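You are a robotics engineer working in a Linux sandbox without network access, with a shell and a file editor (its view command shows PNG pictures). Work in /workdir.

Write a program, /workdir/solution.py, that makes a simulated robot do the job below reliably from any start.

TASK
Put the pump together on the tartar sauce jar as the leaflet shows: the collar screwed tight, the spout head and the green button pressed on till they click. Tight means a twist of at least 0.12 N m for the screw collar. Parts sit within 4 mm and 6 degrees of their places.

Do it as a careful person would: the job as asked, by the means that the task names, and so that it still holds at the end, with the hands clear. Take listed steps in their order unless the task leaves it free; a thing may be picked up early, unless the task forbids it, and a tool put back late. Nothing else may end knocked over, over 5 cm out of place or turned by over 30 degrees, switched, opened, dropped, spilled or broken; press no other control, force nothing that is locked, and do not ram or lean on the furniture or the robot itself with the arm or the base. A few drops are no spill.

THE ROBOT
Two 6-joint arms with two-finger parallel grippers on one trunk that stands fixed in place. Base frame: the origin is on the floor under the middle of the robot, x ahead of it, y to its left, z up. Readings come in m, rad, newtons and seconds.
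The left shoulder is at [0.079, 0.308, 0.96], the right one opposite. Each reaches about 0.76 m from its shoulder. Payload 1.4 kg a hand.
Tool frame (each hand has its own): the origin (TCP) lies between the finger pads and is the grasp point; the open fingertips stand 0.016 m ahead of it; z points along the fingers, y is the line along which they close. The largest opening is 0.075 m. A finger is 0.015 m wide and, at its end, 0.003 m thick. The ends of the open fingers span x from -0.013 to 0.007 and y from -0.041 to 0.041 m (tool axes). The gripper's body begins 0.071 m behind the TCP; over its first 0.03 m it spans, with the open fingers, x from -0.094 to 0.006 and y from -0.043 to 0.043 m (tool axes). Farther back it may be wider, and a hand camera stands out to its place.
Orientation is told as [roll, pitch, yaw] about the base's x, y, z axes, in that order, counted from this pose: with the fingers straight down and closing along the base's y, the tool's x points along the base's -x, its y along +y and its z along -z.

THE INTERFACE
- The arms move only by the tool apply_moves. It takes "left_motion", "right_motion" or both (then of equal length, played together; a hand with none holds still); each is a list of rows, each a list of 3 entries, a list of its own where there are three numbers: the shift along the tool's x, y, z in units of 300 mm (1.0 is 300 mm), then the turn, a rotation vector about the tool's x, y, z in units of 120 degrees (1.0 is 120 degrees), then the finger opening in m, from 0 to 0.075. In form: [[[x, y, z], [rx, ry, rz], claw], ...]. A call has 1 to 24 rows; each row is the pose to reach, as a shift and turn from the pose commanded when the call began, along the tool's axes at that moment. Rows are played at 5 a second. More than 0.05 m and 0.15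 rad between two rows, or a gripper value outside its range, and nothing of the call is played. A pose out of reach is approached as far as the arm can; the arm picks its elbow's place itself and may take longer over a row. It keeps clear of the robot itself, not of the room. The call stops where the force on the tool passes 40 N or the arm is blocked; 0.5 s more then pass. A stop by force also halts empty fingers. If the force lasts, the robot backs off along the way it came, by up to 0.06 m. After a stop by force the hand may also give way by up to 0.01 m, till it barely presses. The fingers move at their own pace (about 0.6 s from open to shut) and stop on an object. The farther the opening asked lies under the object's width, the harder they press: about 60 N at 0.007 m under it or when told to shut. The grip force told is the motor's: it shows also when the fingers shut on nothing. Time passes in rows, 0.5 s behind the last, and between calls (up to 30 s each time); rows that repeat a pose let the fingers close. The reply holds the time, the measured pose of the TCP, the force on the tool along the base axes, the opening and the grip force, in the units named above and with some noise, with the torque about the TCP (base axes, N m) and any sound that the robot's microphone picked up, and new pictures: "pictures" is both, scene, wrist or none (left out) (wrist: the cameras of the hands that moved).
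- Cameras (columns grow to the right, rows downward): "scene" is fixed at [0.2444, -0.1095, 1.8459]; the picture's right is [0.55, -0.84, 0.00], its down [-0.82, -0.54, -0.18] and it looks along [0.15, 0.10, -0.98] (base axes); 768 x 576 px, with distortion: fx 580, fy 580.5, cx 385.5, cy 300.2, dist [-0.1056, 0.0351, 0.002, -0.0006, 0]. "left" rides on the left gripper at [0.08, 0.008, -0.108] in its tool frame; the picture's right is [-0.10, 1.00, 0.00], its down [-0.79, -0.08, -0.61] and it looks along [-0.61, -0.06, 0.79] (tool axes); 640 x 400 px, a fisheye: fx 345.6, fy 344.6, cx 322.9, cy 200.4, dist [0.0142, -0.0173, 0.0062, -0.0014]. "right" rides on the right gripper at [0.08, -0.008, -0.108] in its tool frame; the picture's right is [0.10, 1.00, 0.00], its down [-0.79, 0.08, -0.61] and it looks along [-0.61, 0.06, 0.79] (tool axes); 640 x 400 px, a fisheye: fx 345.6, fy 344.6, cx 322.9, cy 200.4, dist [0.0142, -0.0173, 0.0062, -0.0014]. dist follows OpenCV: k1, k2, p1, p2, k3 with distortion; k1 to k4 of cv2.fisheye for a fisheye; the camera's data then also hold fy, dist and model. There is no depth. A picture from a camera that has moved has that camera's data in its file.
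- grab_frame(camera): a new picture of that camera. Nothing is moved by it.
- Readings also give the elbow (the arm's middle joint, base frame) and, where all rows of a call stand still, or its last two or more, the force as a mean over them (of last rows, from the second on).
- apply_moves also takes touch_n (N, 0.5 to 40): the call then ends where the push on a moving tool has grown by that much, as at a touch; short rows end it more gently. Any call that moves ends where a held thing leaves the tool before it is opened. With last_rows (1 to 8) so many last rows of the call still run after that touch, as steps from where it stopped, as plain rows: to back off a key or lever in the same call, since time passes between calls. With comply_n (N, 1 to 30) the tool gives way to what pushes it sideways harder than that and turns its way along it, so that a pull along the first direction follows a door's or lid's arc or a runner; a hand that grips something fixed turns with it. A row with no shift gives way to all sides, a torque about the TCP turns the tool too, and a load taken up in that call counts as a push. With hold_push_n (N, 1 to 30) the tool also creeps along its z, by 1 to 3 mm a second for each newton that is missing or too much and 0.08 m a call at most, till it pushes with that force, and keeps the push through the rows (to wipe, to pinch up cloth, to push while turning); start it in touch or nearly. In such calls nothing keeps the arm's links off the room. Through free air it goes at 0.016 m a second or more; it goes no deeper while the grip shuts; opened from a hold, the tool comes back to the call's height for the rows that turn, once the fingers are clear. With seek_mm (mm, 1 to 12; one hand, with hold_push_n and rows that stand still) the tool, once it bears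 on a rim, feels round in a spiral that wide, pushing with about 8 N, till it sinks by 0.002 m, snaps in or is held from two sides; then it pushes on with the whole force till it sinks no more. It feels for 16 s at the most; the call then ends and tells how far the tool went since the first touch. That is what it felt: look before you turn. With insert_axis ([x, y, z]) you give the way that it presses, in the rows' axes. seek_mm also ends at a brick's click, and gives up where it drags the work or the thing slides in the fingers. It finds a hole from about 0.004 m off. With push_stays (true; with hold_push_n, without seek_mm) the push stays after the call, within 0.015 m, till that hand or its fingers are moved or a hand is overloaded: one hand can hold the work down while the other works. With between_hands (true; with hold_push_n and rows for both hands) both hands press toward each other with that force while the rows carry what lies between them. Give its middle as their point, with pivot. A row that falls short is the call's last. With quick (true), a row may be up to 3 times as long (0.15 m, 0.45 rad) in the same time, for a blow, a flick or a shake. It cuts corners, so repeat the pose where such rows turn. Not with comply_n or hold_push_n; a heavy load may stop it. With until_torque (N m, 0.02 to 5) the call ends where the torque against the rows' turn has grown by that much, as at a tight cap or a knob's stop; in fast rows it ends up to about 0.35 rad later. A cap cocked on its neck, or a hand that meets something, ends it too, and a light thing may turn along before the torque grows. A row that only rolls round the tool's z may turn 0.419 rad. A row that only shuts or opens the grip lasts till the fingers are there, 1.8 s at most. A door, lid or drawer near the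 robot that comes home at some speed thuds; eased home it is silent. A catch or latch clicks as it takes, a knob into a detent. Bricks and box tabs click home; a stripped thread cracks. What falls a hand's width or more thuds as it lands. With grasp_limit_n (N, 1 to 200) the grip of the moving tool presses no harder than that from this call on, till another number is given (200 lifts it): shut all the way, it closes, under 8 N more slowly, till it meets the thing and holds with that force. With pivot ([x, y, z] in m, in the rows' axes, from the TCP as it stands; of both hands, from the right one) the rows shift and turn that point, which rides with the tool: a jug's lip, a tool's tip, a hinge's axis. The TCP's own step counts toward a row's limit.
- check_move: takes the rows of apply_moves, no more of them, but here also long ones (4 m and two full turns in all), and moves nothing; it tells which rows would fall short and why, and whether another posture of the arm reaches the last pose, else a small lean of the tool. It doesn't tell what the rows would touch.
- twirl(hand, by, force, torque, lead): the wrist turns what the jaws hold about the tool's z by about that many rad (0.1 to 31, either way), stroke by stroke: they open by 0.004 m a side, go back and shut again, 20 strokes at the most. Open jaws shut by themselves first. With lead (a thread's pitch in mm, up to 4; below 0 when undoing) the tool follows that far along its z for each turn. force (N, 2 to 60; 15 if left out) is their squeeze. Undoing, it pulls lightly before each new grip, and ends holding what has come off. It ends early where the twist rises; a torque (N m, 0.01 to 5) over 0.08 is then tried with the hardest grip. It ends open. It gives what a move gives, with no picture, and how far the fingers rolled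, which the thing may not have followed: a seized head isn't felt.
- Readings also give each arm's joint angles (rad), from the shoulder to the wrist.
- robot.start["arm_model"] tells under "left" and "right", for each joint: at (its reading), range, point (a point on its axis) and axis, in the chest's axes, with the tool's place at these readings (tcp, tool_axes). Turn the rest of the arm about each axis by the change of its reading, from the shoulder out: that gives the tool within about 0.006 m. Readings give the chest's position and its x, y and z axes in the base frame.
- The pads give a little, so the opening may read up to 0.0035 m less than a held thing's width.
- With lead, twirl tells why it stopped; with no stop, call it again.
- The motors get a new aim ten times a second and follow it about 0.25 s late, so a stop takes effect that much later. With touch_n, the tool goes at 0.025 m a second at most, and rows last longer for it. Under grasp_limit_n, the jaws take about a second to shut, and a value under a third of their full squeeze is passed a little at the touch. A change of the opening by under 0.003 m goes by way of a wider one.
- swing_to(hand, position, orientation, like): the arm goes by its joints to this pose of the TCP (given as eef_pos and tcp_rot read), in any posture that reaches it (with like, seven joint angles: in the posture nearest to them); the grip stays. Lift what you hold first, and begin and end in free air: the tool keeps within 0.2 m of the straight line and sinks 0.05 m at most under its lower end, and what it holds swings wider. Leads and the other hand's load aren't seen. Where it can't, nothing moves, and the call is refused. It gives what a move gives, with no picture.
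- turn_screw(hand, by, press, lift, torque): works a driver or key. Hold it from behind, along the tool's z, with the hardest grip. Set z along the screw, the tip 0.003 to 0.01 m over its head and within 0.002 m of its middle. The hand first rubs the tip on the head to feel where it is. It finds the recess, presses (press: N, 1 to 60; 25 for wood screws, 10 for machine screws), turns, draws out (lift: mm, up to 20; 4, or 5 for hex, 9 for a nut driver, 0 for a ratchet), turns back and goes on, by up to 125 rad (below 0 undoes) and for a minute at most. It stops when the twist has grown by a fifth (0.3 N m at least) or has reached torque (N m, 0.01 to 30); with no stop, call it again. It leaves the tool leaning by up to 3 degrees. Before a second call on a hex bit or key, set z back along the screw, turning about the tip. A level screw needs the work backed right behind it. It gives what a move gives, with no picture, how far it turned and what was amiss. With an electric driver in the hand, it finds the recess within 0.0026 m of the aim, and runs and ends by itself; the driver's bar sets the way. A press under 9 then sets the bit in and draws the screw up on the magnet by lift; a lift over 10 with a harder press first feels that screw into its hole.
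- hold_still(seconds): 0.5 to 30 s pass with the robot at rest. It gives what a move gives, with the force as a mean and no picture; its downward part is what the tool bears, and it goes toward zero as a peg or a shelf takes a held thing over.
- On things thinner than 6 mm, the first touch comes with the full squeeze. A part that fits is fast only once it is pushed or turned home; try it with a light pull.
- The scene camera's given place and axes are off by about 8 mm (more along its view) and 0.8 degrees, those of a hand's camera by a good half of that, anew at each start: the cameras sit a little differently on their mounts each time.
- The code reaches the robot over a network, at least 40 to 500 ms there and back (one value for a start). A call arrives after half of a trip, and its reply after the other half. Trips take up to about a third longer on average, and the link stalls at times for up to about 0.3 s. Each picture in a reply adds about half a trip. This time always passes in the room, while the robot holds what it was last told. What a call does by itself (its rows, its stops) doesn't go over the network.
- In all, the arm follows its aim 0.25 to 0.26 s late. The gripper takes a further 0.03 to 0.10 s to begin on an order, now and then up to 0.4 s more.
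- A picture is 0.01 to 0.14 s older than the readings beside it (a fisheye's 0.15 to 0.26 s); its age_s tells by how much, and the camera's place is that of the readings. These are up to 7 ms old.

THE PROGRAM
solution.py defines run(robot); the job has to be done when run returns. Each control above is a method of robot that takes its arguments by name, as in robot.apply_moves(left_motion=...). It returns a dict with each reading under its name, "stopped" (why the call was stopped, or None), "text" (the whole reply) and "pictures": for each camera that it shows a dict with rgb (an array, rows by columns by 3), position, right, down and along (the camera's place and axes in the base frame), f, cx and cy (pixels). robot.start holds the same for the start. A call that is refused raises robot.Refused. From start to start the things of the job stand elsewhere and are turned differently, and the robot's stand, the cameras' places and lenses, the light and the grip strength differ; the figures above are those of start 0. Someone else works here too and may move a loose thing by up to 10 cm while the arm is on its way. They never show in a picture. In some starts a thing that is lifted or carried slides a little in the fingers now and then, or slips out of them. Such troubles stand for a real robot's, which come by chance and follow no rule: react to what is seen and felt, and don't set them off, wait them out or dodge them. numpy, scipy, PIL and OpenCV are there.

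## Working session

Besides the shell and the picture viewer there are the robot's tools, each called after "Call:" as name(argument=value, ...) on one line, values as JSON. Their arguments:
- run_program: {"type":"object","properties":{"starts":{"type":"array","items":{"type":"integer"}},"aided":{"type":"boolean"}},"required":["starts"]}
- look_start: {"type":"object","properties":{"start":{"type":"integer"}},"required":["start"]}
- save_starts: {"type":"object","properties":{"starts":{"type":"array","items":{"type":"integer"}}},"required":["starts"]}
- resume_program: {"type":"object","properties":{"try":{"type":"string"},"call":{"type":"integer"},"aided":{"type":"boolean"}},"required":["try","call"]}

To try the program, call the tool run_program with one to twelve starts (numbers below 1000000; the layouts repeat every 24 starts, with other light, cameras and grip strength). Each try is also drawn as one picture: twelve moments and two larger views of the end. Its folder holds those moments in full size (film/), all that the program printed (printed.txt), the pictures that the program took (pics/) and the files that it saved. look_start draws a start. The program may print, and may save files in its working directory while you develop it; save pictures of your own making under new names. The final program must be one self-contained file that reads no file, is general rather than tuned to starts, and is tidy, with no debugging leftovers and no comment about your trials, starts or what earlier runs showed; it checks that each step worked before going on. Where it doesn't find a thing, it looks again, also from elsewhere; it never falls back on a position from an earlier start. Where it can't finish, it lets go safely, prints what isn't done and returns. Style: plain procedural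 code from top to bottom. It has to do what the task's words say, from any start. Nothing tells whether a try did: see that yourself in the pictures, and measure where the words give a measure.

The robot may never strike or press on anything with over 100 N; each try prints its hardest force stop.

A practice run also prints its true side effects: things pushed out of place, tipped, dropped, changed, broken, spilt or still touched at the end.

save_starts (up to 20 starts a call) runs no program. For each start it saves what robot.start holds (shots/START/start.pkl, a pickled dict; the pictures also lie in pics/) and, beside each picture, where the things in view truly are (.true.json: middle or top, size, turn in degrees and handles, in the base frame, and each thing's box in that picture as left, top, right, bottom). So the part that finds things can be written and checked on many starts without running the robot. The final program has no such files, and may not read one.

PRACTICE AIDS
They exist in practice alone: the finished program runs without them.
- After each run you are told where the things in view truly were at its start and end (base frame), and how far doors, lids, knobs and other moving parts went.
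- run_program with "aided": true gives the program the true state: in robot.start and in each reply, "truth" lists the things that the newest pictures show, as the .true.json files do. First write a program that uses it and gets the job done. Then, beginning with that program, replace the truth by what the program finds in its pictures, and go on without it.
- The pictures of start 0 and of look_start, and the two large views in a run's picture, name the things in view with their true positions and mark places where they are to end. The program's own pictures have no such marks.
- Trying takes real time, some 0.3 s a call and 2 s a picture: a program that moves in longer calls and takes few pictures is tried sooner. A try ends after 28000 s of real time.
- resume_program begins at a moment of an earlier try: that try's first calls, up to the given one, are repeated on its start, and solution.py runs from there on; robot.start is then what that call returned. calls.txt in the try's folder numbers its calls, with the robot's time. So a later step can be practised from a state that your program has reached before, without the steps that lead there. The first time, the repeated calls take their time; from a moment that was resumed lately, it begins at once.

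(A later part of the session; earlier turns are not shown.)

```bash
cd /workdir; cat src/25_shapes.py src/30_cam.py
```

```text
# ---------------------------------------------------------------- shapes

def solid(low, high, radius, bore=0, half=(0, 0), at=(0, 0, 0), lean=0.0, ball=False):
    """A prism along z, sizes in mm: a rectangle of the half sizes with a rim of the radius round it.

    It is kept as the planes that bound it, and as points and directions along its edges.
    """
    low, high, radius, bore, half = low / 1000, high / 1000, radius / 1000, bore / 1000, np.array([*half, 0]) / 1000
    pose = np.array(at) / 1000, turn([0, lean, 0])
    normals = np.vstack([heading(np.arange(16) * np.pi / 8), UP, -UP])
    bounds = np.r_[np.abs(normals[:16]) @ half + radius, high, -low]
    if ball:
        normals[:16] = unit(normals[:16] + UP * np.tile([.5, -.5], 8)[:, None])
        bounds = radius * (.88 + normals[:, 2])
    rings = [] if ball else [(low, radius, half), (high, radius, half)] + ([(high, bore, half)] if bore else [])
    points, along = [np.zeros((0, 3))], [np.zeros((0, 3))]
    for height, size, core in rings:
        outward = heading((np.arange(181) + .5) * np.pi / 90)
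        ring = np.sign(outward) * core + outward * size + UP * height
        length = np.r_[0, np.cumsum(norm(np.diff(ring, axis=0)))]
        count = int(np.clip(length[-1] / .005, 12, 48))
        marks = (np.arange(count) + .5) * length[-1] / count
        here, ahead = (np.stack([np.interp(marks + step, length, ring[:, k]) for k in range(3)], 1) for step in (-2e-4, 2e-4))
        points.append((here + ahead) / 2)
        along.append(unit(ahead - here))
    normals = normals @ pose[1].T
    return dict(low=low, high=high, radius=radius, half=half, pose=pose, ball=ball, planes=np.c_[normals, bounds + normals @ pose[0]],
                middle=pose[0] + pose[1] @ UP * (low + high) / 2, size=np.hypot(norm(half) + radius, (high - low) / 2),
                points=pose[0] + np.vstack(points) @ pose[1].T, along=np.vstack(along) @ pose[1].T)


def block(corners):
    """A convex solid through its corners."""
    planes = np.unique(np.round(ConvexHull(corners).equations, 6), axis=0) * [1, 1, 1, -1]
    return dict(planes=np.resize(planes, (18, 4)), middle=corners.mean(0), size=norm(corners - corners.mean(0)).max(), corners=corners)


SHAPES = {
    "jar": [solid(0, 8, 5, half=(58, 58)), solid(8, 124, 5.5, bore=3, half=(46.3, 46.3))],
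    "lid": [solid(7, 10, .5, half=(55, 55)), solid(10, 34.3, 21, bore=16.5), solid(0, 7, 1, half=(46.5, 46.5))],
    "barrel": [solid(5, 120, 15.5), solid(120, 123, 21), solid(123, 134, 15.7, bore=12.7)],
    "ball": [solid(0, 14, 7, ball=True)],
    "spring": [solid(.8, 69.6, 10.8)],
    "plunger": [solid(0, 19.6, 11.2), solid(19.6, 104.3, 5.7)],
    "collar": [solid(.5, 30.5, 26.4, bore=6.6)],
    "ring": [solid(.6, 10.6, 13, bore=6.5)],
    "spout": [solid(0, 29.5, 14.8), solid(29.5, 38.5, 4.8), solid(15, 79, 5.5, at=(0, 0, 22), lean=-1.6), solid(1, 15.5, 5.5, at=(-82.5, 0, 0))],
    "button": [solid(1, 12, 18.7)],
    "pump board": [solid(0, 8, 12, half=(123, 98)), solid(8, 30, 20.5, bore=16.5, at=(-75, 65, 0)), solid(8, 30, 6, at=(-75, -5, 0)), solid(8, 18, 6, at=(-75, -68, 0))],
    "spout board": [solid(0, 8, 12, half=(123, 98)), solid(8, 18, 15.5, at=(80, 65, 0)), solid(8, 19, 5.3, at=(-5, -55, 0))],
    "leaflet": [solid(0, 330, 1, half=(60, 200), at=(55, 0, -27), lean=.46)],
}
# A finger's outline in the tool's axes, with y counted outward from its pad.
FINGER_OUTLINE = np.array([[-32.7, .9, -15], [-6.5, 0, 15.3], [5.2, 0, 16], [6.2, 2.4, 16], [6, 7.4, -11], [6.2, 20, -42]]) / 1000
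FINGER_BLOCKS = [[block(np.array([[x, y * side, z] for z, rear, thick in levels for x in (rear, 6.3) for y in (0, thick)]) / 1000)
                  for levels in ([(16, -7, 2.5), (-11, -30, 7.5)], [(-11, -30, 7.5), (-45, -58, 22)], [(-45, -58, 22), (-70, -94, 25)])]
                 for side in (-1, 1)]
HAND_BLOCKS = [block(np.array([[x, y, z] for x in xs for y in (-width, width) for z in zs]) / 1000)
               for xs, width, zs in (((-94, 7), 46, (-66, -100)), ((-80, -8), 36, (-100, -200)))]


def finger_shift(gap, side):
    return np.array([0, side * gap / 2, 0])


def hand_solids(pose, gap):
    """The hand's blocks, each with its pose."""
    fingers = [(part, (pose[0] + pose[1] @ finger_shift(gap, side), pose[1])) for side, parts in zip((-1, 1), FINGER_BLOCKS) for part in parts]
    return fingers + [(part, pose) for part in HAND_BLOCKS]


def middle_of(thing):
    return thing["pose"][0] + thing["pose"][1] @ SHAPES[thing["kind"]][0]["middle"]


def thing_solids(things):
    return [(part, thing["pose"]) for thing in things for part in SHAPES[thing["kind"]]]


def placed(solids):
    """The planes, middles and sizes of solids in the base frame."""
    planes, middles = np.zeros((len(solids), 18, 4), np.float32), np.zeros((len(solids), 3))
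    for k, (part, (position, axes)) in enumerate(solids):
        normals = part["planes"][:, :3] @ axes.T
        planes[k], middles[k] = np.c_[normals, part["planes"][:, 3] + normals @ position], position + axes @ part["middle"]
    return planes, middles, np.array([part["size"] for part, _ in solids])


def hidden(eye, points, blockers, shrink=.0008):
    """Which points can't be seen from the eye for the placed solids."""
    planes, middles, sizes = blockers
    rays = (points - eye).astype(np.float32)
    ahead = np.clip((middles - eye) @ rays.T / (rays * rays).sum(1), 0, 1)
    solids, lines = np.nonzero(norm(eye + ahead[..., None] * rays - middles[:, None]) < sizes[:, None])
    room = (planes[..., 3] - shrink - planes[..., :3] @ eye.astype(np.float32))[solids]
    pace = apply(planes[solids, :, :3], rays[lines]) + 1e-12
    enter, leave = np.where(pace < 0, room / pace, 0).max(1), np.where(pace > 0, room / pace, 1).min(1)
    return np.bincount(lines, enter < np.minimum(leave, 1), len(points)) > 0


def edges(thing, eye):
    """Points along a thing's edges and its outline as seen from the eye, and their directions."""
    position, axes = thing["pose"]
    points, along = [], []
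    for part in SHAPES[thing["kind"]]:
        origin, turned = part["pose"]
        seen_from = ((eye - position) @ axes - origin) @ turned
        if part["ball"]:
            # A mirror ball shows the table in its lower part; what stands out is the line where the table's image ends.
            spokes = unit(unit(seen_from - part["middle"]) + unit(heading(np.arange(21) * np.pi / 10) - UP * .1) @ axes)
            points.append(part["middle"] + unit(spokes[1:] + spokes[:-1]) * part["radius"])
            along.append(unit(spokes[1:] - spokes[:-1]))
            continue
        points.append(part["points"])
        along.append(part["along"])
        heights = np.linspace(part["low"], part["high"], 2 * min(int((part["high"] - part["low"]) / .004), 14) + 1)[1::2]
        for side in (-1, 1):
            corner = np.zeros(3)
            for _ in range(2):
                x, y, _ = seen_from - corner
                outward = heading(np.arctan2(y, x) + side * np.arccos(part["radius"] / max(np.hypot(x, y), part["radius"])))
                corner = np.sign(outward) * part["half"]
            points.append(origin + (corner + outward * part["radius"] + heights[:, None] * UP) @ turned.T)
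            along.append(np.tile(turned[:, 2], (len(heights), 1)))
    return position + np.vstack(points) @ axes.T, np.vstack(along) @ axes.T


# ---------------------------------------------------------------- cameras and calibration

GRAIN_STEP = 0.0012
WORKTOP = np.array([[.26, .95], [-.66, .66]])


def project(view, points, pose=None):
    """Pixels of points in the base frame, or in the frame that the camera's pose is given in."""
    position, axes = pose or view["pose"]
    local, k = (points - position) @ axes, view["dist"]
    if view["model"] == "fisheye":
        radius = np.hypot(local[..., 0], local[..., 1]) + 1e-12
        angle = np.arctan2(radius, local[..., 2])
        square = np.minimum(angle * angle, 2.2)
        scale = angle * (1 + square * (k[0] + square * (k[1] + square * (k[2] + square * k[3])))) / radius
        x, y = local[..., 0] * scale, local[..., 1] * scale
    else:
        depth = np.maximum(local[..., 2], 1e-3)
        a, b = local[..., 0] / depth, local[..., 1] / depth
        square = np.minimum(a * a + b * b, 2)
        scale = 1 + square * (k[0] + square * (k[1] + square * k[4]))
        x = a * scale + 2 * k[2] * a * b + k[3] * (square + 2 * a * a)
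        y = b * scale + 2 * k[3] * a * b + k[2] * (square + 2 * b * b)
    return np.stack([view["f"] * x + view["cx"], view["fy"] * y + view["cy"]], -1)


def sight_lines(view, pixels):
    """Directions of pixels in the base frame."""
    matrix = np.array([[view["f"], 0, view["cx"]], [0, view["fy"], view["cy"]], [0, 0, 1]])
    undo = cv2.fisheye.undistortPoints if view["model"] == "fisheye" else cv2.undistortPoints
    flat = undo(np.asarray(pixels, float).reshape(-1, 1, 2), matrix, np.array(view["dist"], float)).reshape(-1, 2)
    return unit(np.c_[flat, np.ones(len(flat))]) @ view["pose"][1].T


def on_level(view, pixels, height):
    lines = sight_lines(view, pixels)
    return view["pose"][0] + lines * ((height - view["pose"][0][2]) / np.minimum(lines[:, 2], -1e-3))[:, None]


def sample(image, pixels):
    """The image's values at pixels, and zero outside of it."""
    flat = np.asarray(pixels, np.float32).reshape(-1, 2)
    padded = np.pad(flat, ((0, 200 - len(flat) % 200), (0, 0))).reshape(-1, 200, 2)
    values = cv2.remap(image, padded, None, cv2.INTER_LINEAR)
    return values.reshape((-1,) + image.shape[2:])[:len(flat)].reshape(np.shape(pixels)[:-1] + image.shape[2:])


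def paint_block(mask, view, corners):
    """Fills in where a convex block shows in the picture."""
    shares = np.linspace(0, 1, 5)[:, None, None, None]
    pixels = project(view, (corners[:, None] * shares + corners[None] * (1 - shares)).reshape(-1, 3))
    cv2.fillConvexPoly(mask, cv2.convexHull(np.round(np.clip(pixels, -3000, 3000)).astype(np.int32)), 1)


def fit_fingers(arm, views):
    """Finds where the camera truly sits on the hand from the outline of the open fingers."""
    image = np.log(np.median([view["rgb"].mean(-1) for view in views], axis=0) + 15)
    points, along = [], []
    for side in (-1, 1):
        outline = (FINGER_OUTLINE + [0, views[0]["gap"] / 2, 0]) * [1, side, 1]
        for first, second, count in zip(outline, outline[1:], (10, 4, 2, 8, 8)):
            points += list(np.linspace(first, second, count + 2)[1:-1])
            along += [(second - first) * side] * count
    points, along, spread = np.array(points), np.array(along), np.array([.004] * 3 + [.005] * 3)
    change = np.zeros(6)
    for reach in (30, 20, 12, 6, 3, 2, 2):
        pose = nudge(arm["camera"], change)
        pixels = project(views[0], points, pose)
        normals = unit(project(views[0], points + along * .01, pose) - pixels)[:, ::-1] * [1, -1]
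        offsets = np.arange(-reach - 1, reach + 1.01, .25)
        across = pixels[:, None] + offsets[:, None] * normals[:, None]
        values = map_coordinates(image, [across[..., 1], across[..., 0]], order=1, mode="nearest")
        rise, offsets = values[:, 6:] - values[:, :-6], offsets[3:-3]
        peak = np.maximum(rise - rise.max(1, keepdims=True) / 2, 0) * (np.abs(offsets - offsets[rise.argmax(1), None]) < 2)
        found = (peak * offsets).sum(1) / (peak.sum(1) + 1e-9)
        slopes = np.array([((project(views[0], points, nudge(pose, 1e-4 * e)) - pixels) * normals).sum(1) for e in np.eye(6)]).T / 1e-4
        step = np.zeros(6)
        for _ in range(6):
            weights = (rise.max(1) > .2) / (.1 + (found - slopes @ step) ** 2 / max(reach / 2, 1))
            step = np.linalg.solve(slopes.T * weights @ slopes + np.diag(spread ** -2), slopes.T * weights @ found - change / spread ** 2)
        change += step
    note("fingers", arm["name"], change * 1e3, "px", np.median(np.abs(found)))  #DBG
    arm["camera"] = nudge(arm["camera"], change)


def new_view(world, name, picture):
    view = dict(picture, name=name)
    if name == "scene":
        axes = np.array([picture["right"], picture["down"], picture["along"]]).T
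        view["pose"] = view["given"] = np.array(picture["position"]), turn(turn_vector(axes))
    else:
        arm = world["arms"][name]
        view.update(q=arm["q"], play=arm["play"], gap=arm["gap"])
    view["arms"] = {key: (arm["q"], arm["gap"]) for key, arm in world["arms"].items()}
    view["aim"] = world["arms"].get(name, {}).get("aim")  #DBG
    view["t"] = world["reply"]["t"]  #DBG
    return view


def expected_pose(world, view):
    if view["name"] == "scene":
        return view["given"]
    arm = world["arms"][view["name"]]
    return compose(true_pose(arm, view["q"], view["play"]), arm["camera"])


def mask_robot(world, view):
    """Notes what the robot itself hides in the view: its hands as solids, and as masks the pixels that are "clear"
    of its other parts and "free" of all of it."""
    masks = np.zeros((2,) + view["rgb"].shape[:2], np.uint8)
    view["solids"] = []
    for name, (q, gap) in view["arms"].items():
        arm = world["arms"][name]
        if name == view["name"]:
            pose, blocks = compose(view["pose"], invert(arm["camera"])), []
        else:
            pose = true_pose(arm, q)
            stalk = np.vstack([CUBE * .008 + [-.01, 0, -.13], CUBE * .016 + arm["camera"][0] + [.008, 0, -.008]])
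            joints = [*chain(arm, q)[2][1:4], pose[0] + pose[1] @ [-.044, 0, -.2]]
            blocks = [pose[0] + stalk @ pose[1].T] + [np.vstack([first + CUBE * .045, second + CUBE * .045]) for first, second in zip(joints, joints[1:])]
        solids = hand_solids(pose, gap)[:-1 if name == view["name"] else None]
        view["solids"] += solids
        for mask, parts in zip(masks, (blocks, [position + part["corners"] @ axes.T for part, (position, axes) in solids])):
            for corners in parts:
                if name == view["name"] or (((corners - view["pose"][0]) @ view["pose"][1])[:, 2] > .01).all():
                    paint_block(mask, view, corners)
    view["clear"], view["free"] = (1 - cv2.dilate(mask, np.ones((5, 5), np.uint8)) for mask in (masks[0], masks.max(0)))


def find_grain(view):
    """Marks in the wood's grain, taken from the picture as if seen from straight above."""
    view["marks"], view["looks"], sight = np.zeros((0, 3)), np.zeros((0, 128), np.float32), 2.6 * (view["pose"][0][2] - TABLE)
    xs, ys = (np.arange(max(low, eye - sight), min(high, eye + sight), GRAIN_STEP) for (low, high), eye in zip(WORKTOP, view["pose"][0]))
    if min(len(xs), len(ys)) < 30:
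        return
    grid = np.stack(np.broadcast_arrays(xs[:, None], ys[None], TABLE), -1).astype(np.float32)
    pixels = project(view, grid, tuple(part.astype(np.float32) for part in view["pose"])).astype(np.float32)
    blur = GRAIN_STEP * view["f"] / (view["pose"][0][2] - TABLE) / 4
    colours = cv2.remap(cv2.GaussianBlur(view["rgb"].astype(np.float32), (0, 0), blur), pixels, None, cv2.INTER_LINEAR)
    wood = (colours[..., 0] - colours[..., 2] > .15 * colours[..., 0]) & (colours[..., 0] > 50) & (colours[..., 0] < 254)
    wood &= cv2.remap(view["free"], pixels, None, cv2.INTER_NEAREST) > 0
    wood &= norm(grid[..., :2] - view["pose"][0][:2]) < sight
    wood = cv2.erode(wood.astype(np.uint8), np.ones((7, 7), np.uint8))
    left, top, width, height = cv2.boundingRect(wood)
    if min(width, height) < 30:
        return
    wood, grey = wood[top:top + height, left:left + width], np.log(colours[top:top + height, left:left + width].sum(-1) + 10)
    mean = cv2.blur(grey * wood, (31, 31)) / (cv2.blur(wood.astype(np.float32), (31, 31)) + 1e-6)
    grain = np.clip(128 + (grey - mean) * wood * 1500, 0, 255).astype(np.uint8)
    sift = cv2.SIFT_create(1200, contrastThreshold=0.02, enable_precise_upscale=True)
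    marks = {mark.pt: mark for mark in sift.detect(grain, cv2.erode(wood, np.ones((7, 7), np.uint8)))}
    for mark in marks.values():
        mark.angle = 0
    if len(marks) > 10:
        marks, looks = sift.compute(grain, list(marks.values()))
        places = np.array([[xs[top] + m.pt[1] * GRAIN_STEP, ys[left] + m.pt[0] * GRAIN_STEP, TABLE] for m in marks])
        view["marks"], view["looks"] = unit(places - view["pose"][0]) @ view["pose"][1], unit(looks).astype(np.float32)


def ground(view, which=slice(None)):
    """Where the view's marks lie on the table, how that follows the camera's pose, and how surely."""
    position, axes = view["pose"]
    lines = view["marks"][which] @ axes.T
    reach = lines * ((TABLE - position[2]) / lines[:, 2])[:, None]
    flatten = (np.eye(3) - lines[:, :, None] / lines[:, 2, None, None] * UP)[:, :2]
    slopes = np.concatenate([flatten, flatten @ back(np.cross(np.eye(3), reach[:, None]))], -1)
    return (position + reach)[:, :2], slopes, np.maximum(norm(reach) / view["f"] / np.sqrt(-lines[:, 2]), GRAIN_STEP) * .7


def match_grain(view, places, looks, reach):
    """Indices of the view's marks and of the given ones that are the same spots of the table."""
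    own, none = ground(view)[0], np.zeros(0, int)
    if min(len(own), len(places)) < 12:
        return none, none
    near = (np.abs(own[:, :1] - places[:, 0]) < reach) & (np.abs(own[:, 1:] - places[:, 1]) < reach)
    alike = np.where(near, view["looks"] @ looks.T, 0)
    best = alike.argmax(1)
    first = np.flatnonzero((alike.max(1) > .86) & (alike.argmax(0)[best] == np.arange(len(own))))
    if len(first) < 12:
        return none, none
    fits = cv2.findHomography(own[first] * 1000, places[best[first]] * 1000, cv2.RANSAC, 1.5)[1]
    if fits is None or fits.sum() < max(12, .15 * len(first)):
        return none, none
    first = first[fits[:, 0] > 0]
    return first, best[first]


def error_slopes(arm, view):
    """How the camera's pose follows each of the arm's errors."""
    (position, axes), jacobian, _ = chain(arm, view["q"])
    seat = np.kron(np.eye(2), axes)
    slopes = np.hstack([seat, jacobian, jacobian * weight_arms(arm, view["q"]), -jacobian * view["play"], np.eye(6)[:, :3]])
    slopes[:3] += np.cross(slopes[3:].T, axes @ arm["camera"][0]).T
    return slopes


def register(world, views, reach):
    """Places the views by the table's grain, and refines the errors of the arms with them."""
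    for view in views:
        view["pose"] = expected_pose(world, view)
        mask_robot(world, view)
        find_grain(view)
    ties = []
    for i, view in enumerate(views):
        ties.append((i, None, *match_grain(view, world["marks"], world["looks"], reach * (4 if view["name"] == "scene" else 1))))
        if not len(world["marks"]):
            ties += [(i, k, *match_grain(view, ground(views[k])[0], views[k]["looks"], reach)) for k in range(i)]
    ties = [tie for tie in ties if len(tie[2])]
    arms, size, first = list(world["arms"].values()), len(ERROR_GUESS), 6 * len(views)
    known = np.concatenate([arm["errors"] for arm in arms])
    for slack in (20, 10, 5, 2, 1, 1, 1)[0 if reach > .02 else 2:]:
        matrix, pull = np.zeros((first + 2 * size,) * 2), np.zeros(first + 2 * size)

        def add(columns, slopes, misses, weights):
            matrix[np.ix_(columns, columns)] += slopes.T * weights @ slopes
            pull[columns] += slopes.T * weights @ misses

        for i, k, own, other in ties:
            places, slopes, spread = ground(views[i], own)
            columns = np.arange(6) + 6 * i
            if k is None:
                misses = world["marks"][other] - places
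            else:
                other_places, other_slopes, other_spread = ground(views[k], other)
                misses, spread = other_places - places, np.hypot(spread, other_spread)
                slopes, columns = np.concatenate([slopes, -other_slopes], -1), np.r_[columns, np.arange(6) + 6 * k]
            weights = min(1, 60 / len(own)) / (spread ** 2 + (norm(misses) / slack) ** 2)
            add(columns, slopes.reshape(-1, len(columns)), misses.ravel(), np.repeat(weights, 2))
        for i, view in enumerate(views):
            misses, columns = pose_error(expected_pose(world, view), view["pose"]), np.arange(6) + 6 * i
            if view["name"] == "scene":
                add(columns, np.eye(6), misses, np.array([.012] * 3 + [.012] * 3) ** -2)
                continue
            index = list(world["arms"]).index(view["name"])
            add(np.r_[columns, first + index * size + np.arange(size)], np.hstack([np.eye(6), -error_slopes(arms[index], view)]),
                misses, np.array([.0005] * 3 + [.002] * 3) ** -2)
        matrix[first:, first:] += world["sureness"]
        pull[first:] += world["sureness"] @ (known - np.concatenate([arm["errors"] for arm in arms]))
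        step = np.linalg.solve(matrix, pull)
        for i, view in enumerate(views):
            view["pose"] = nudge(view["pose"], step[6 * i:6 * i + 6])
        for index, arm in enumerate(arms):
            arm["errors"] = arm["errors"] + step[first + index * size:first + (index + 1) * size]
    world["sureness"] = np.linalg.inv(np.linalg.inv(matrix)[first:, first:])
    for i, view in enumerate(views):
        view["ties"] = sum(len(tie[2]) for tie in ties if i in tie[:2])
        mask_robot(world, view)
    if not len(world["marks"]) and ties:
        places = np.vstack([(ground(views[i], own)[0] + ground(views[k], other)[0]) / 2 for i, k, own, other in ties])
        looks = np.vstack([views[i]["looks"][own] + views[k]["looks"][other] for i, k, own, other in ties])
        kept = np.unique(np.round(places / .003), axis=0, return_index=True)[1]
        world["marks"], world["looks"] = places[kept], unit(looks[kept]).astype(np.float32)


# Poses for the first look round, for the left arm: the TCP, yaw, tilt, sideways lean, opening.
LOOKOUTS = [(.30, .42, 1.00, .10, .05, .00, WIDE), (.45, .44, .97, -.15, .10, .20, 0), (.50, .40, .945, -.50, .60, .00, 0),
            (.27, .33, .95, .35, -.30, -.10, 0), (.36, .40, .96, -.70, .15, -.20, WIDE), (.52, .30, .96, .10, .25, .00, WIDE),
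            (.31, .15, .95, -.60, -.12, .15, 0), (.40, -.04, .945, -.50, .50, .00, 0), (.45, .15, .97, -1.0, .10, -.15, 0),
            (.54, .15, .99, -.45, .45, .10, 0)]


def look_round(world):
    """Takes both cameras over the table and calibrates the arms by what they see."""
    views, count = [], len(LOOKOUTS)
    for step in range(count):
        paths = {}
        for name, arm in world["arms"].items():
            x, y, z, yaw, tilt, lean, arm["opening"] = LOOKOUTS[step if arm["side"] > 0 else count - 1 - step]
            axes = turn([lean * arm["side"], 0, 0]) @ tool_axes(yaw * arm["side"], tilt)
            q = solve(arm, (np.array([x, y * arm["side"], z]), axes))[0]
            paths[name] = joint_line(arm, arm["q"], q) + [q] * 2
        pictures = follow(world, paths, pictures="wrist")["pictures"]
        views += [new_view(world, name, pictures[name]) for name in paths]
    for name, arm in world["arms"].items():
        fit_fingers(arm, [view for view in views if view["name"] == name and view["gap"] > WIDE - .001])
    register(world, views, .08)
    return views


def new_world(robot):
    world = dict(robot=robot, things=[], arms={name: new_arm(robot.start, name) for name in ("left", "right")},
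                 sureness=np.diag(np.tile(ERROR_SPREAD, 2) ** -2), marks=np.zeros((0, 2)), looks=np.zeros((0, 128), np.float32))
    world.update({"elbow room": 0.0, "clicks": 0, "flaws": []})
    take_readings(world, robot.start)
    return world
```

```bash
cd /workdir; cat src/35_fit.py src/40_move.py
```

```text
# ---------------------------------------------------------------- fitting shapes to pictures

def freedom(*spreads, axes=np.eye(3), about=np.zeros(3)):
    """Shifts along and turns about the axes, the turns round a point that far from the thing's origin."""
    columns = np.kron(np.eye(2), axes) * spreads
    columns[:3] += np.cross(about, columns[3:].T).T
    return columns


def in_sight(view, points, blockers):
    """The pixels of points, and which of them show in the picture."""
    pixels, size = project(view, points), view["rgb"].shape[1::-1]
    inside = (pixels > 3).all(1) & (pixels < np.subtract(size, 4)).all(1) & ((points - view["pose"][0]) @ view["pose"][1][:, 2] > 0)
    inside[inside] = sample(view["clear"], pixels[inside]) > 0
    inside[inside] = ~hidden(view["pose"][0], points[inside], blockers)
    return pixels, inside


def coil_picture(view, thing):
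    """The picture with the gaps between a spring's coils filled in."""
    pitch = .007 * view["f"] / norm(thing["pose"][0] - view["pose"][0])
    key = "coils", int(pitch / 2) * 2 + 3
    if key not in view:
        grey = cv2.GaussianBlur(np.log(view["rgb"].astype(np.float32) + 20), (0, 0), .6)
        disc = cv2.getStructuringElement(cv2.MORPH_ELLIPSE, (5, 5))
        wires = np.maximum(cv2.morphologyEx(grey, cv2.MORPH_BLACKHAT, disc), cv2.morphologyEx(grey, cv2.MORPH_TOPHAT, disc)).max(-1)
        disc = cv2.getStructuringElement(cv2.MORPH_ELLIPSE, (key[1], key[1]))
        filled = cv2.GaussianBlur(cv2.dilate(cv2.morphologyEx(np.clip(wires, .05, .25), cv2.MORPH_CLOSE, disc), np.ones((3, 3))), (0, 0), 1)
        view[key] = np.dstack([(filled * 800).astype(np.uint8)] * 3)
    return view[key]


def trace(view, thing, others, reach):
    """Looks for edges across those of a thing, as far as reach. Gives the places and the strengths of the best
    few at each point, in pixels, and how the thing's edges and the camera move them."""
    eye = view["pose"][0]
    points, along = edges(thing, eye)
    pixels, shown = in_sight(view, points, placed(thing_solids([thing] + others) + view["solids"]))
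    points, along, pixels = points[shown], along[shown], pixels[shown]
    moves = (project(view, points + np.eye(3)[:, None] * 1e-4) - pixels) / 1e-4
    tangents = unit(np.einsum("kij,ik->ij", moves, along))
    normals = tangents[:, ::-1] * [1, -1]
    scale = view["f"] / norm(thing["pose"][0] + thing["pose"][1] @ SHAPES[thing["kind"]][0]["middle"] - eye)
    count = int(2 * min(reach * scale + 4, 40))
    offsets = np.arange(-count, count + 1) / 2
    across = pixels[:, None, None] + offsets[:, None, None] * normals[:, None, None] + np.array([-1.5, 0, 1.5])[:, None] * tangents[:, None, None]
    image = coil_picture(view, thing) if thing["kind"] == "spring" else view["rgb"]
    values = np.log(sample(image, np.clip(across, 0, np.subtract(image.shape[1::-1], 1))).astype(np.float32) + 20)
    level = values.mean(2)
    rise = np.maximum(norm(level[:, 4:] - level[:, :-4]) - .4 * norm(values[:, 2:-2, 2] - values[:, 2:-2, 0]), 0)
    before, here, after = rise[:, :-2], rise[:, 1:-1], rise[:, 2:]
    peaks = np.where((here > before) & (here >= after), here, 0)
    best = np.argsort(-peaks / (1 + (offsets[3:-3] / count) ** 2), 1)[:, :2 + count // 7]
    before, here, after, peaks = (np.take_along_axis(a, best, 1) for a in (before, here, after, peaks))
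    places = offsets[3:-3][best] + np.clip(.25 * (after - before) / np.maximum(2 * here - before - after, 1e-6), -.25, .25)
    shifts = np.einsum("kij,ij->ik", moves, normals)
    return dict(places=places, strengths=peaks ** 2 / (peaks ** 2 + .02), scale=np.full(len(points), scale), span=np.full(len(points), count - 2.0),
                sharpness=np.full(len(points), 1.8 if thing["kind"] == "spring" else .9),
                slopes=np.hstack([shifts, np.cross(points - thing["pose"][0], shifts)]),
                camera_slopes=-np.hstack([shifts, np.cross(points - eye, shifts)]), pixels=pixels)


def agreement(found, shifts, blur):
    """How well each found edge agrees with the thing's edges, shifted by so many pixels."""
    width = np.hypot(found["scale"] * blur, found["sharpness"])[:, None]
    return found["strengths"] * np.exp(-.5 * ((found["places"] - shifts[..., None]) / width) ** 2), width[:, 0]


def fit(things, freedoms, views, others, search=0.0, slack=None):
    """Moves the things till their edges lie on those in the views.

    Each thing's freedom has for its columns the shifts and turns that it may well have; slack has the same for each view.
    With search it first tries places as far off as that. Each thing's "score" then tells how well it fits, from 0 to 1.
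    """
    bodies, freedoms = things + (views if slack else []), freedoms + (slack or [])
    ends = np.cumsum([0] + [freedom.shape[1] for freedom in freedoms])
    moved, picker = np.zeros(ends[-1]), np.random.default_rng(0)
    for reach, blurs in ([(search, (.002, .0015))] if search else []) + [(.003, (.001, .0007, .0004)), (.001, (.0004, .0002, 0))]:
        traces = []
        for i, thing in enumerate(things):
            for k, view in enumerate(views):
                found = trace(view, thing, others + things[:i] + things[i + 1:], reach)
                found["rows"], found["owner"] = np.zeros((len(found["scale"]), ends[-1])), np.full(len(found["scale"]), i)
                found["rows"][:, ends[i]:ends[i + 1]] = found["slopes"] @ freedoms[i]
                if slack:
                    j = len(things) + k
                    found["rows"][:, ends[j]:ends[j + 1]] = found["camera_slopes"] @ freedoms[j]
                for key in ("places", "strengths"):
                    found[key] = np.pad(found[key], ((0, 0), (0, 13 - found[key].shape[1])))
                traces.append(found)
        found = {key: np.concatenate([part[key] for part in traces]) for key in traces[0]}
        used = max(np.count_nonzero(found["strengths"].any(0)), 1)
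        found.update(places=found["places"][:, :used], strengths=found["strengths"][:, :used])
        step, rows = np.zeros(ends[-1]), found["rows"]
        for i in [i for i in [*range(len(things), len(bodies)), *range(len(things))] if reach == search and freedoms[i].any()]:
            own = np.flatnonzero(rows[:, ends[i]:ends[i + 1]].any(1))
            own = {key: value[own[::len(own) // 250 + 1]] for key, value in found.items()}
            for width, blur in ((1.0, search / 5), (.4, search / 8), (.15, search / 12)):
                tries = np.tile(step, (300, 1))
                tries[1:, ends[i]:ends[i + 1]] += picker.normal(size=(299, ends[i + 1] - ends[i])) * width
                step = tries[np.argmax(agreement(own, tries @ own["rows"].T, blur)[0].max(-1).sum(-1) - .5 * (tries ** 2).sum(1))]
        for blur in np.repeat(blurs, 3):
            shares, width = agreement(found, rows @ step, blur)
            shares = shares ** 2 / (shares.sum(1, keepdims=True) + .1)
            weights = shares.sum(1) / width ** 2
            matrix = rows.T * weights @ rows + np.eye(ends[-1])
            step = np.linalg.solve(matrix, rows.T @ ((shares * found["places"]).sum(1) / width ** 2) - moved)
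        moved += step
        for i, body in enumerate(bodies):
            body["pose"] = nudge(body["pose"], freedoms[i] @ step[ends[i]:ends[i + 1]])
    hits = agreement(found, rows @ step, .0002)[0].max(1) - np.minimum(found["strengths"].sum(1) / found["span"], .5)
    doubt = np.linalg.inv(matrix)
    for i, thing in enumerate(things):
        own, block = found["owner"] == i, slice(ends[i], ends[i + 1])
        thing.update(score=hits[own].sum() / (own.sum() + 10), seen=own.sum(), doubt=freedoms[i] @ doubt[block, block] @ freedoms[i].T)


# ---------------------------------------------------------------- moving among things

def skin(part, spacing, radius):
    """Balls (x, y, z, radius) that cover one of the hand's blocks."""
    corners = part["corners"].reshape(2, 2, 2, 3)
    counts = [int(norm(np.diff(corners, axis=k)).max() / spacing) + 2 for k in range(3)]
    grid = np.einsum("ai,bj,ck,ijkd->abcd", *(np.linspace([1, 0], [0, 1], count) for count in counts), corners)
    outside = np.ones(counts, bool)
    outside[1:-1, 1:-1, 1:-1] = False
    return np.c_[grid[outside], np.full(outside.sum(), radius)]


FINGER_SKINS = [np.vstack([skin(parts[0], .01, 0), skin(parts[1], .016, .001), skin(parts[2], .02, .003)]) for parts in FINGER_BLOCKS]
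HAND_SKIN = np.vstack([skin(HAND_BLOCKS[0], .02, .005), skin(HAND_BLOCKS[1], .03, .01), np.linspace([-.01, 0, -.135, .018], [.088, 0, -.116, .026], 6)])
BODY_FRONT, BODY_TOP = .16, .84


def arm_balls(arm, q, gap, load=None):
    """Middles and radii of balls that cover the arm at joint angles q, with the thing that it carries."""
    balls = [HAND_SKIN] + [balls + [0, side * gap / 2, 0, 0] for side, balls in zip((-1, 1), FINGER_SKINS)]
    if load:
        balls.append(np.pad(edges(dict(load, pose=load["grasp"]), np.array([1.0, 0, 0]))[0], ((0, 0), (0, 1))))
    balls, (position, axes), joints = np.vstack(balls), true_pose(arm, q), chain(arm, q)[2]
    links = np.concatenate([np.linspace(joints[..., j, :], joints[..., j + 1, :], count, axis=-2) for j, count in ((1, 5), (2, 6), (3, 3))], -2)
    return np.concatenate([position[..., None, :] + balls[:, :3] @ back(axes), links], -2), np.r_[balls[:, 3], np.full(links.shape[-2], .055)]


def distance(things, points, sideways=0.0, within=.06):
    """How far points are from the things, as far as that is within the limit; sideways widens the things."""
    flat = points.reshape(-1, 3).astype(np.float32)
    far = np.full(len(flat), within, np.float32)
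    for thing in things:
        parts, (position, axes) = SHAPES[thing["kind"]], thing["pose"]
        size = max(norm(part["middle"] - parts[0]["middle"]) + part["size"] for part in parts) + within
        offsets = flat - (position + axes @ parts[0]["middle"]).astype(np.float32)
        near = np.flatnonzero(np.einsum("ij,ij->i", offsets, offsets) < size ** 2)
        for part in parts if len(near) else []:
            origin, turned = compose(thing["pose"], part["pose"])
            local = (flat[near] - origin) @ turned
            out = np.hypot(*np.maximum(np.abs(local[:, :2]) - part["half"][:2], 0).T) - part["radius"] - sideways
            over = np.maximum(part["low"] - local[:, 2], local[:, 2] - part["high"])
            far[near] = np.minimum(far[near], np.where((out > 0) & (over > 0), np.hypot(out, over), np.maximum(out, over)))
    return far.reshape(points.shape[:-1])


def room(things, balls, others=None, table=TABLE):
    """How much room balls have to the table, to the robot's body, to the things and to other balls."""
    points, radii = balls
    body = np.hypot(np.maximum(points[..., 0] - BODY_FRONT, 0), np.maximum(points[..., 2] - BODY_TOP, 0)) - .028
    far = np.minimum(np.minimum(points[..., 2] - table, body), distance(things, points, .002, .09))
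    some = (np.arange(len(radii)) % 3 == 0) | (radii > .015)
    for group in (others[1] > others[1].max() - .02, others[1] <= others[1].max() - .02) if others else ():
        apart, nearest = cKDTree(others[0][..., group, :].reshape(-1, 3)).query(points[..., some, :], distance_upper_bound=.2)
        far[..., some] = np.minimum(far[..., some], apart - others[1][group][nearest % group.sum()] - .015)
    return (far - radii).min(-1)


def other_arm(world, arm):
    return world["arms"]["right" if arm["side"] > 0 else "left"]


def present_balls(arm):
    return arm_balls(arm, arm["q"], arm["gap"], arm["held"])


def lying(world, *but):
    """The known things that no hand holds."""
    held = [arm["held"] for arm in world["arms"].values()]
    return [thing for thing in world["things"] if not any(thing is other for other in held + list(but))]


def named(world, kind):
    return next(thing for thing in world["things"] if thing["kind"] == kind)


def forget(world, *things):
    world["things"] = [thing for thing in world["things"] if not any(thing is other for other in things)]


def lose(thing, words):
    thing["lost"] = True
    raise Setback(words)


def check_hold(arm):
    """Raises a setback if what the hand carried has left its fingers."""
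    if arm["held"] and arm["gap"] < arm["held"]["least gap"]:
        thing, arm["held"] = arm["held"], None
        lose(thing, f"the {thing['kind']} slipped out of the fingers")


def go_along(world, arm, path, free=True, **options):
    reply = follow(world, {arm["name"]: path + path[-1:]}, free, **options)
    check_hold(arm)
    if reply["stopped"] and free:
        raise Setback(f"the {arm['name']} arm was stopped: {reply['stopped']}")
    return reply


def go_straight(world, arm, goal, step=.012, free=True, **options):
    return go_along(world, arm, tool_line(arm, goal, step), free, **options)


def dip(world, arm, drop):
    """Lowers the hand by the shoulder alone, so that friction keeps the other joints where they are."""
    step = np.eye(6)[1] * -drop / chain(arm, arm["q"])[1][2, 1]
    return go_along(world, arm, list(np.linspace(arm["q"], arm["q"] + step, int(abs(drop) / .004) + 2)[1:]), free=False)


def find_way(world, arm, goal):
    """The shortest of some ways to the joint angles that keeps clear of everything, and the room that it has to spare."""
    things, others, gap = lying(world), present_balls(other_arm(world, arm)), max(arm["gap"], arm["opening"])
    ends, picker = np.array([arm["q"], goal]), np.random.default_rng(1)
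    end_room, end_places = room(things, arm_balls(arm, ends, gap, arm["held"]), others), true_pose(arm, ends)[0]
    vias = []
    for q, outward in zip(ends, heading(-arm["side"] * ends[:, 0])):
        shifts = np.array([rise * UP - draw * outward for rise, draw in ((.05, 0), (.1, .03), (.16, .07), (.02, .08), (.08, .16), (.22, .15))])
        position, axes = true_pose(arm, q)
        high = np.array([q[0], -.1, 1.5, .9, 1.57, q[5]])
        vias.append([q, *solve(arm, (position + shifts, axes), q)[0], (q + high) / 2, high])
    ways = [np.array([ends[0], first, second, ends[1]]) for first in vias[0] for second in vias[1]]
    ways.sort(key=lambda way: np.abs(np.diff(way, axis=0) * [1.5, 1.5, 1.2, .7, .6, .4]).max(1).sum() + .1 * np.diff(way, axis=0).any(1).sum())
    best = -np.inf, None
    for count in range(len(ways) + 60):
        way = ways[count] if count < len(ways) else best[1] + picker.normal(size=(4, 6)) * [[0], [.15], [.15], [0]]
        way[1:3] = np.clip(way[1:3], np.minimum(arm["range"][:, 0] + .05, ends.min(0)), np.maximum(arm["range"][:, 1] - .05, ends.max(0)))
        path = [q for first, second in zip(way, way[1:]) if (first != second).any() for q in joint_line(arm, first, second)] or [goal]
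        steps = np.vstack([path, (np.array(path[1:] + path[-1:]) + path) / 2])
        away = norm(true_pose(arm, steps)[0][:, None] - end_places)
        need = np.minimum((end_room - .002 + .2 * away).min(1), .025)
        spare = (room(things, arm_balls(arm, steps, gap, arm["held"]), others) - need).min()
        best = max(best, (spare, way, path), key=lambda found: found[0])
        if spare >= 0:
            break
    note("travel", arm["name"], count, "spare", best[0], "ends", end_room * 1e3, "rows", len(best[2]))  #DBG
    return best[2], best[0]


def regain(world, arm):
    """Makes the commanded pose known again, where a stop or the end of the arm's reach has left it in doubt."""
    if arm["astray"] and arm["q"][2] > LEAST_ELBOW + .2:
        note("REGAIN", arm["name"], (arm["aim"] - arm["q"]) * 1e3)  #DBG
        with suppress(world["robot"].Refused):
            swing(world, arm, arm["q"])


def travel(world, arm, goal, then=None):
    """Takes the arm to the joint angles. Where it is to go on to those of then, the other arm makes way if need be."""
    other = other_arm(world, arm)
    regain(world, arm)
    if then is not None and (room([], arm_balls(arm, np.array([goal, then]), WIDE, arm["held"]), present_balls(other), -np.inf) < .025 + world["elbow room"]).any():
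        park(world, other)
    path, spare = find_way(world, arm, goal)
    if (spare < 0 or world["elbow room"]) and then is not None and not parked(other):
        park(world, other)
        path, spare = find_way(world, arm, goal)
    if spare < -.012:
        raise Setback(f"no free way for the {arm['name']} arm")
    arm["fix"] = SAME
    go_along(world, arm, path)
    arm["astray"] |= np.abs(arm["aim"] - arm["q"]).max() > .06
    if arm["astray"]:
        regain(world, arm)
        go_along(world, arm, joint_line(arm, arm["q"], goal))


def rest_angles(arm):
    return solve(arm, (np.array([.2, .5 * arm["side"], 1.0]), tool_axes(.3 * arm["side"], .1)))[0]


def parked(arm):
    return np.abs(arm["q"] - rest_angles(arm)).max() < .1


def park(world, arm):
    if not parked(arm):
        travel(world, arm, rest_angles(arm))


def strain(q):
    """How awkward postures are: near full stretch or near the ends of the wrist's travel."""
    near_ends = [(.95 - q[..., 2]) / .4, (.72 - q[..., 2]) / .1, (q[..., 2] - 2.45) / .1, (np.abs(q[..., 3]) - 1.3) / .2,
                 (np.abs(q[..., 5]) - 1.6) / .3, (np.abs(q[..., 0]) - .8) / .3]
    return sum(np.maximum(excess, 0) ** 2 for excess in near_ends) + (q[..., 4] - 1.57) ** 2 + .5 * (np.abs(q[..., 5]) - .9) ** 2


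def ease(arm, poses, rises, gap, things, others=None):
    """What it costs the arm to bring the tool down to each of the poses through the rises; infinite where it can't."""
    position, axes = poses[0].reshape(-1, 3), poses[1].reshape(-1, 3, 3)
    cost, left, q = np.zeros(len(position)), np.flatnonzero(axes[:, 2, 2] < .2), None
    for rise in rises:
        if len(left):
            q, reached = solve(arm, (position[left] + rise * UP, axes[left]), q)
            left, q = left[reached], q[reached]
        if len(left):
            free = room(things, arm_balls(arm, q, gap), others)
            cost[left] = np.maximum(cost[left], strain(q) + (np.maximum(min(rise * .7, .015) - free, 0) / .006) ** 2)
            left, q = left[free > -.0005], q[free > -.0005]
    cost[np.setdiff1d(np.arange(len(cost)), left)] = np.inf
    return cost.reshape(poses[0].shape[:-1])


def look(world, *arms):
    """Placed views from the cameras of these arms, which stand still for it."""
    for _ in range(3):
        before = [tool_pose(arm)[0] for arm in arms]
        pictures = command(world, {arm["name"]: [arm["aim"]] for arm in arms}, pictures="wrist")["pictures"]
        if max(norm(tool_pose(arm)[0] - was) for arm, was in zip(arms, before)) < .005:
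            break
        note("  RESTLESS", [norm(tool_pose(arm)[0] - was) for arm, was in zip(arms, before)])  #DBG
    for arm in arms:
        check_hold(arm)
    views = [new_view(world, arm["name"], pictures[arm["name"]]) for arm in arms]
    expected = [expected_pose(world, view) for view in views]  #DBG
    register(world, views, .015)
    for view, was in zip(views, expected):  #DBG
        view["truth"] = world["reply"].get("truth")  #DBG
        world.setdefault("shots", []).append(view)  #DBG
        note("  look", view["name"], len(world["shots"]) - 1, "ties", view["ties"], pose_error(view["pose"], was) * 1e3, "t", view["t"])  #DBG
    return views


def adopt(world, views):
    """Takes the cameras' places in fitted views for where the hands truly are."""
    for view in views:
        arm = world["arms"][view["name"]]
        arm["fix"] = compose(arm["fix"], compose(invert(tool_pose(arm)), compose(view["pose"], invert(arm["camera"]))))


def watch(world, arm, target, facing=None, drop=.0, slopes=(.2, .35, .5, .7, .95), distances=(.21, .24, .28, .34, .41)):
    """Brings the arm's camera to look at a point, toward the heading facing or else across the other camera's line of sight.

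    It leaves the other hand room to go down by drop.
    """
    azimuth, slope, far = (a.ravel() for a in np.meshgrid(np.arange(-2.4, 2.41, .2), slopes, distances))
    lines, other = heading(azimuth) * np.cos(slope)[:, None] - UP * np.sin(slope)[:, None], other_arm(world, arm)
    axes = tool_axes(azimuth, 1.15 - slope)
    poses, cost = (target - lines * far[:, None] - axes @ arm["camera"][0], axes), 8 * far + np.abs(slope - slopes[0])
    points, radii = present_balls(other)
    cost -= .4 * (norm(poses[0] - tool_pose(arm)[0]) < .02)
    if facing is None:
        cost += 3 * (heading(azimuth) @ unit((target - compose(tool_pose(other), other["camera"])[0]) * [1, 1, 0])) ** 2
    else:
        cost -= 4 * np.cos(azimuth - facing)
    cost += ease(arm, raised(poses, -.02), [.02], WIDE, lying(world), (np.stack([points, points - UP * drop / 2, points - UP * drop]), radii + .028 + world["elbow room"]))
    blockers = placed(thing_solids([thing for thing in lying(world) if distance([thing], target) > .02]))
    for k in np.argsort(cost)[:min(30, np.isfinite(cost).sum())]:
        if not hidden(target - lines[k] * far[k], target[None], blockers)[0]:
            note("watch", arm["name"], azimuth[k], slope[k], far[k], cost[k])  #DBG
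            arm["opening"] = WIDE
            if norm(poses[0][k] - tool_pose(arm)[0]) > .02 or arm["gap"] < WIDE - .005:
                travel(world, arm, solve(arm, (poses[0][k], poses[1][k]))[0])
            return True
    return False
```

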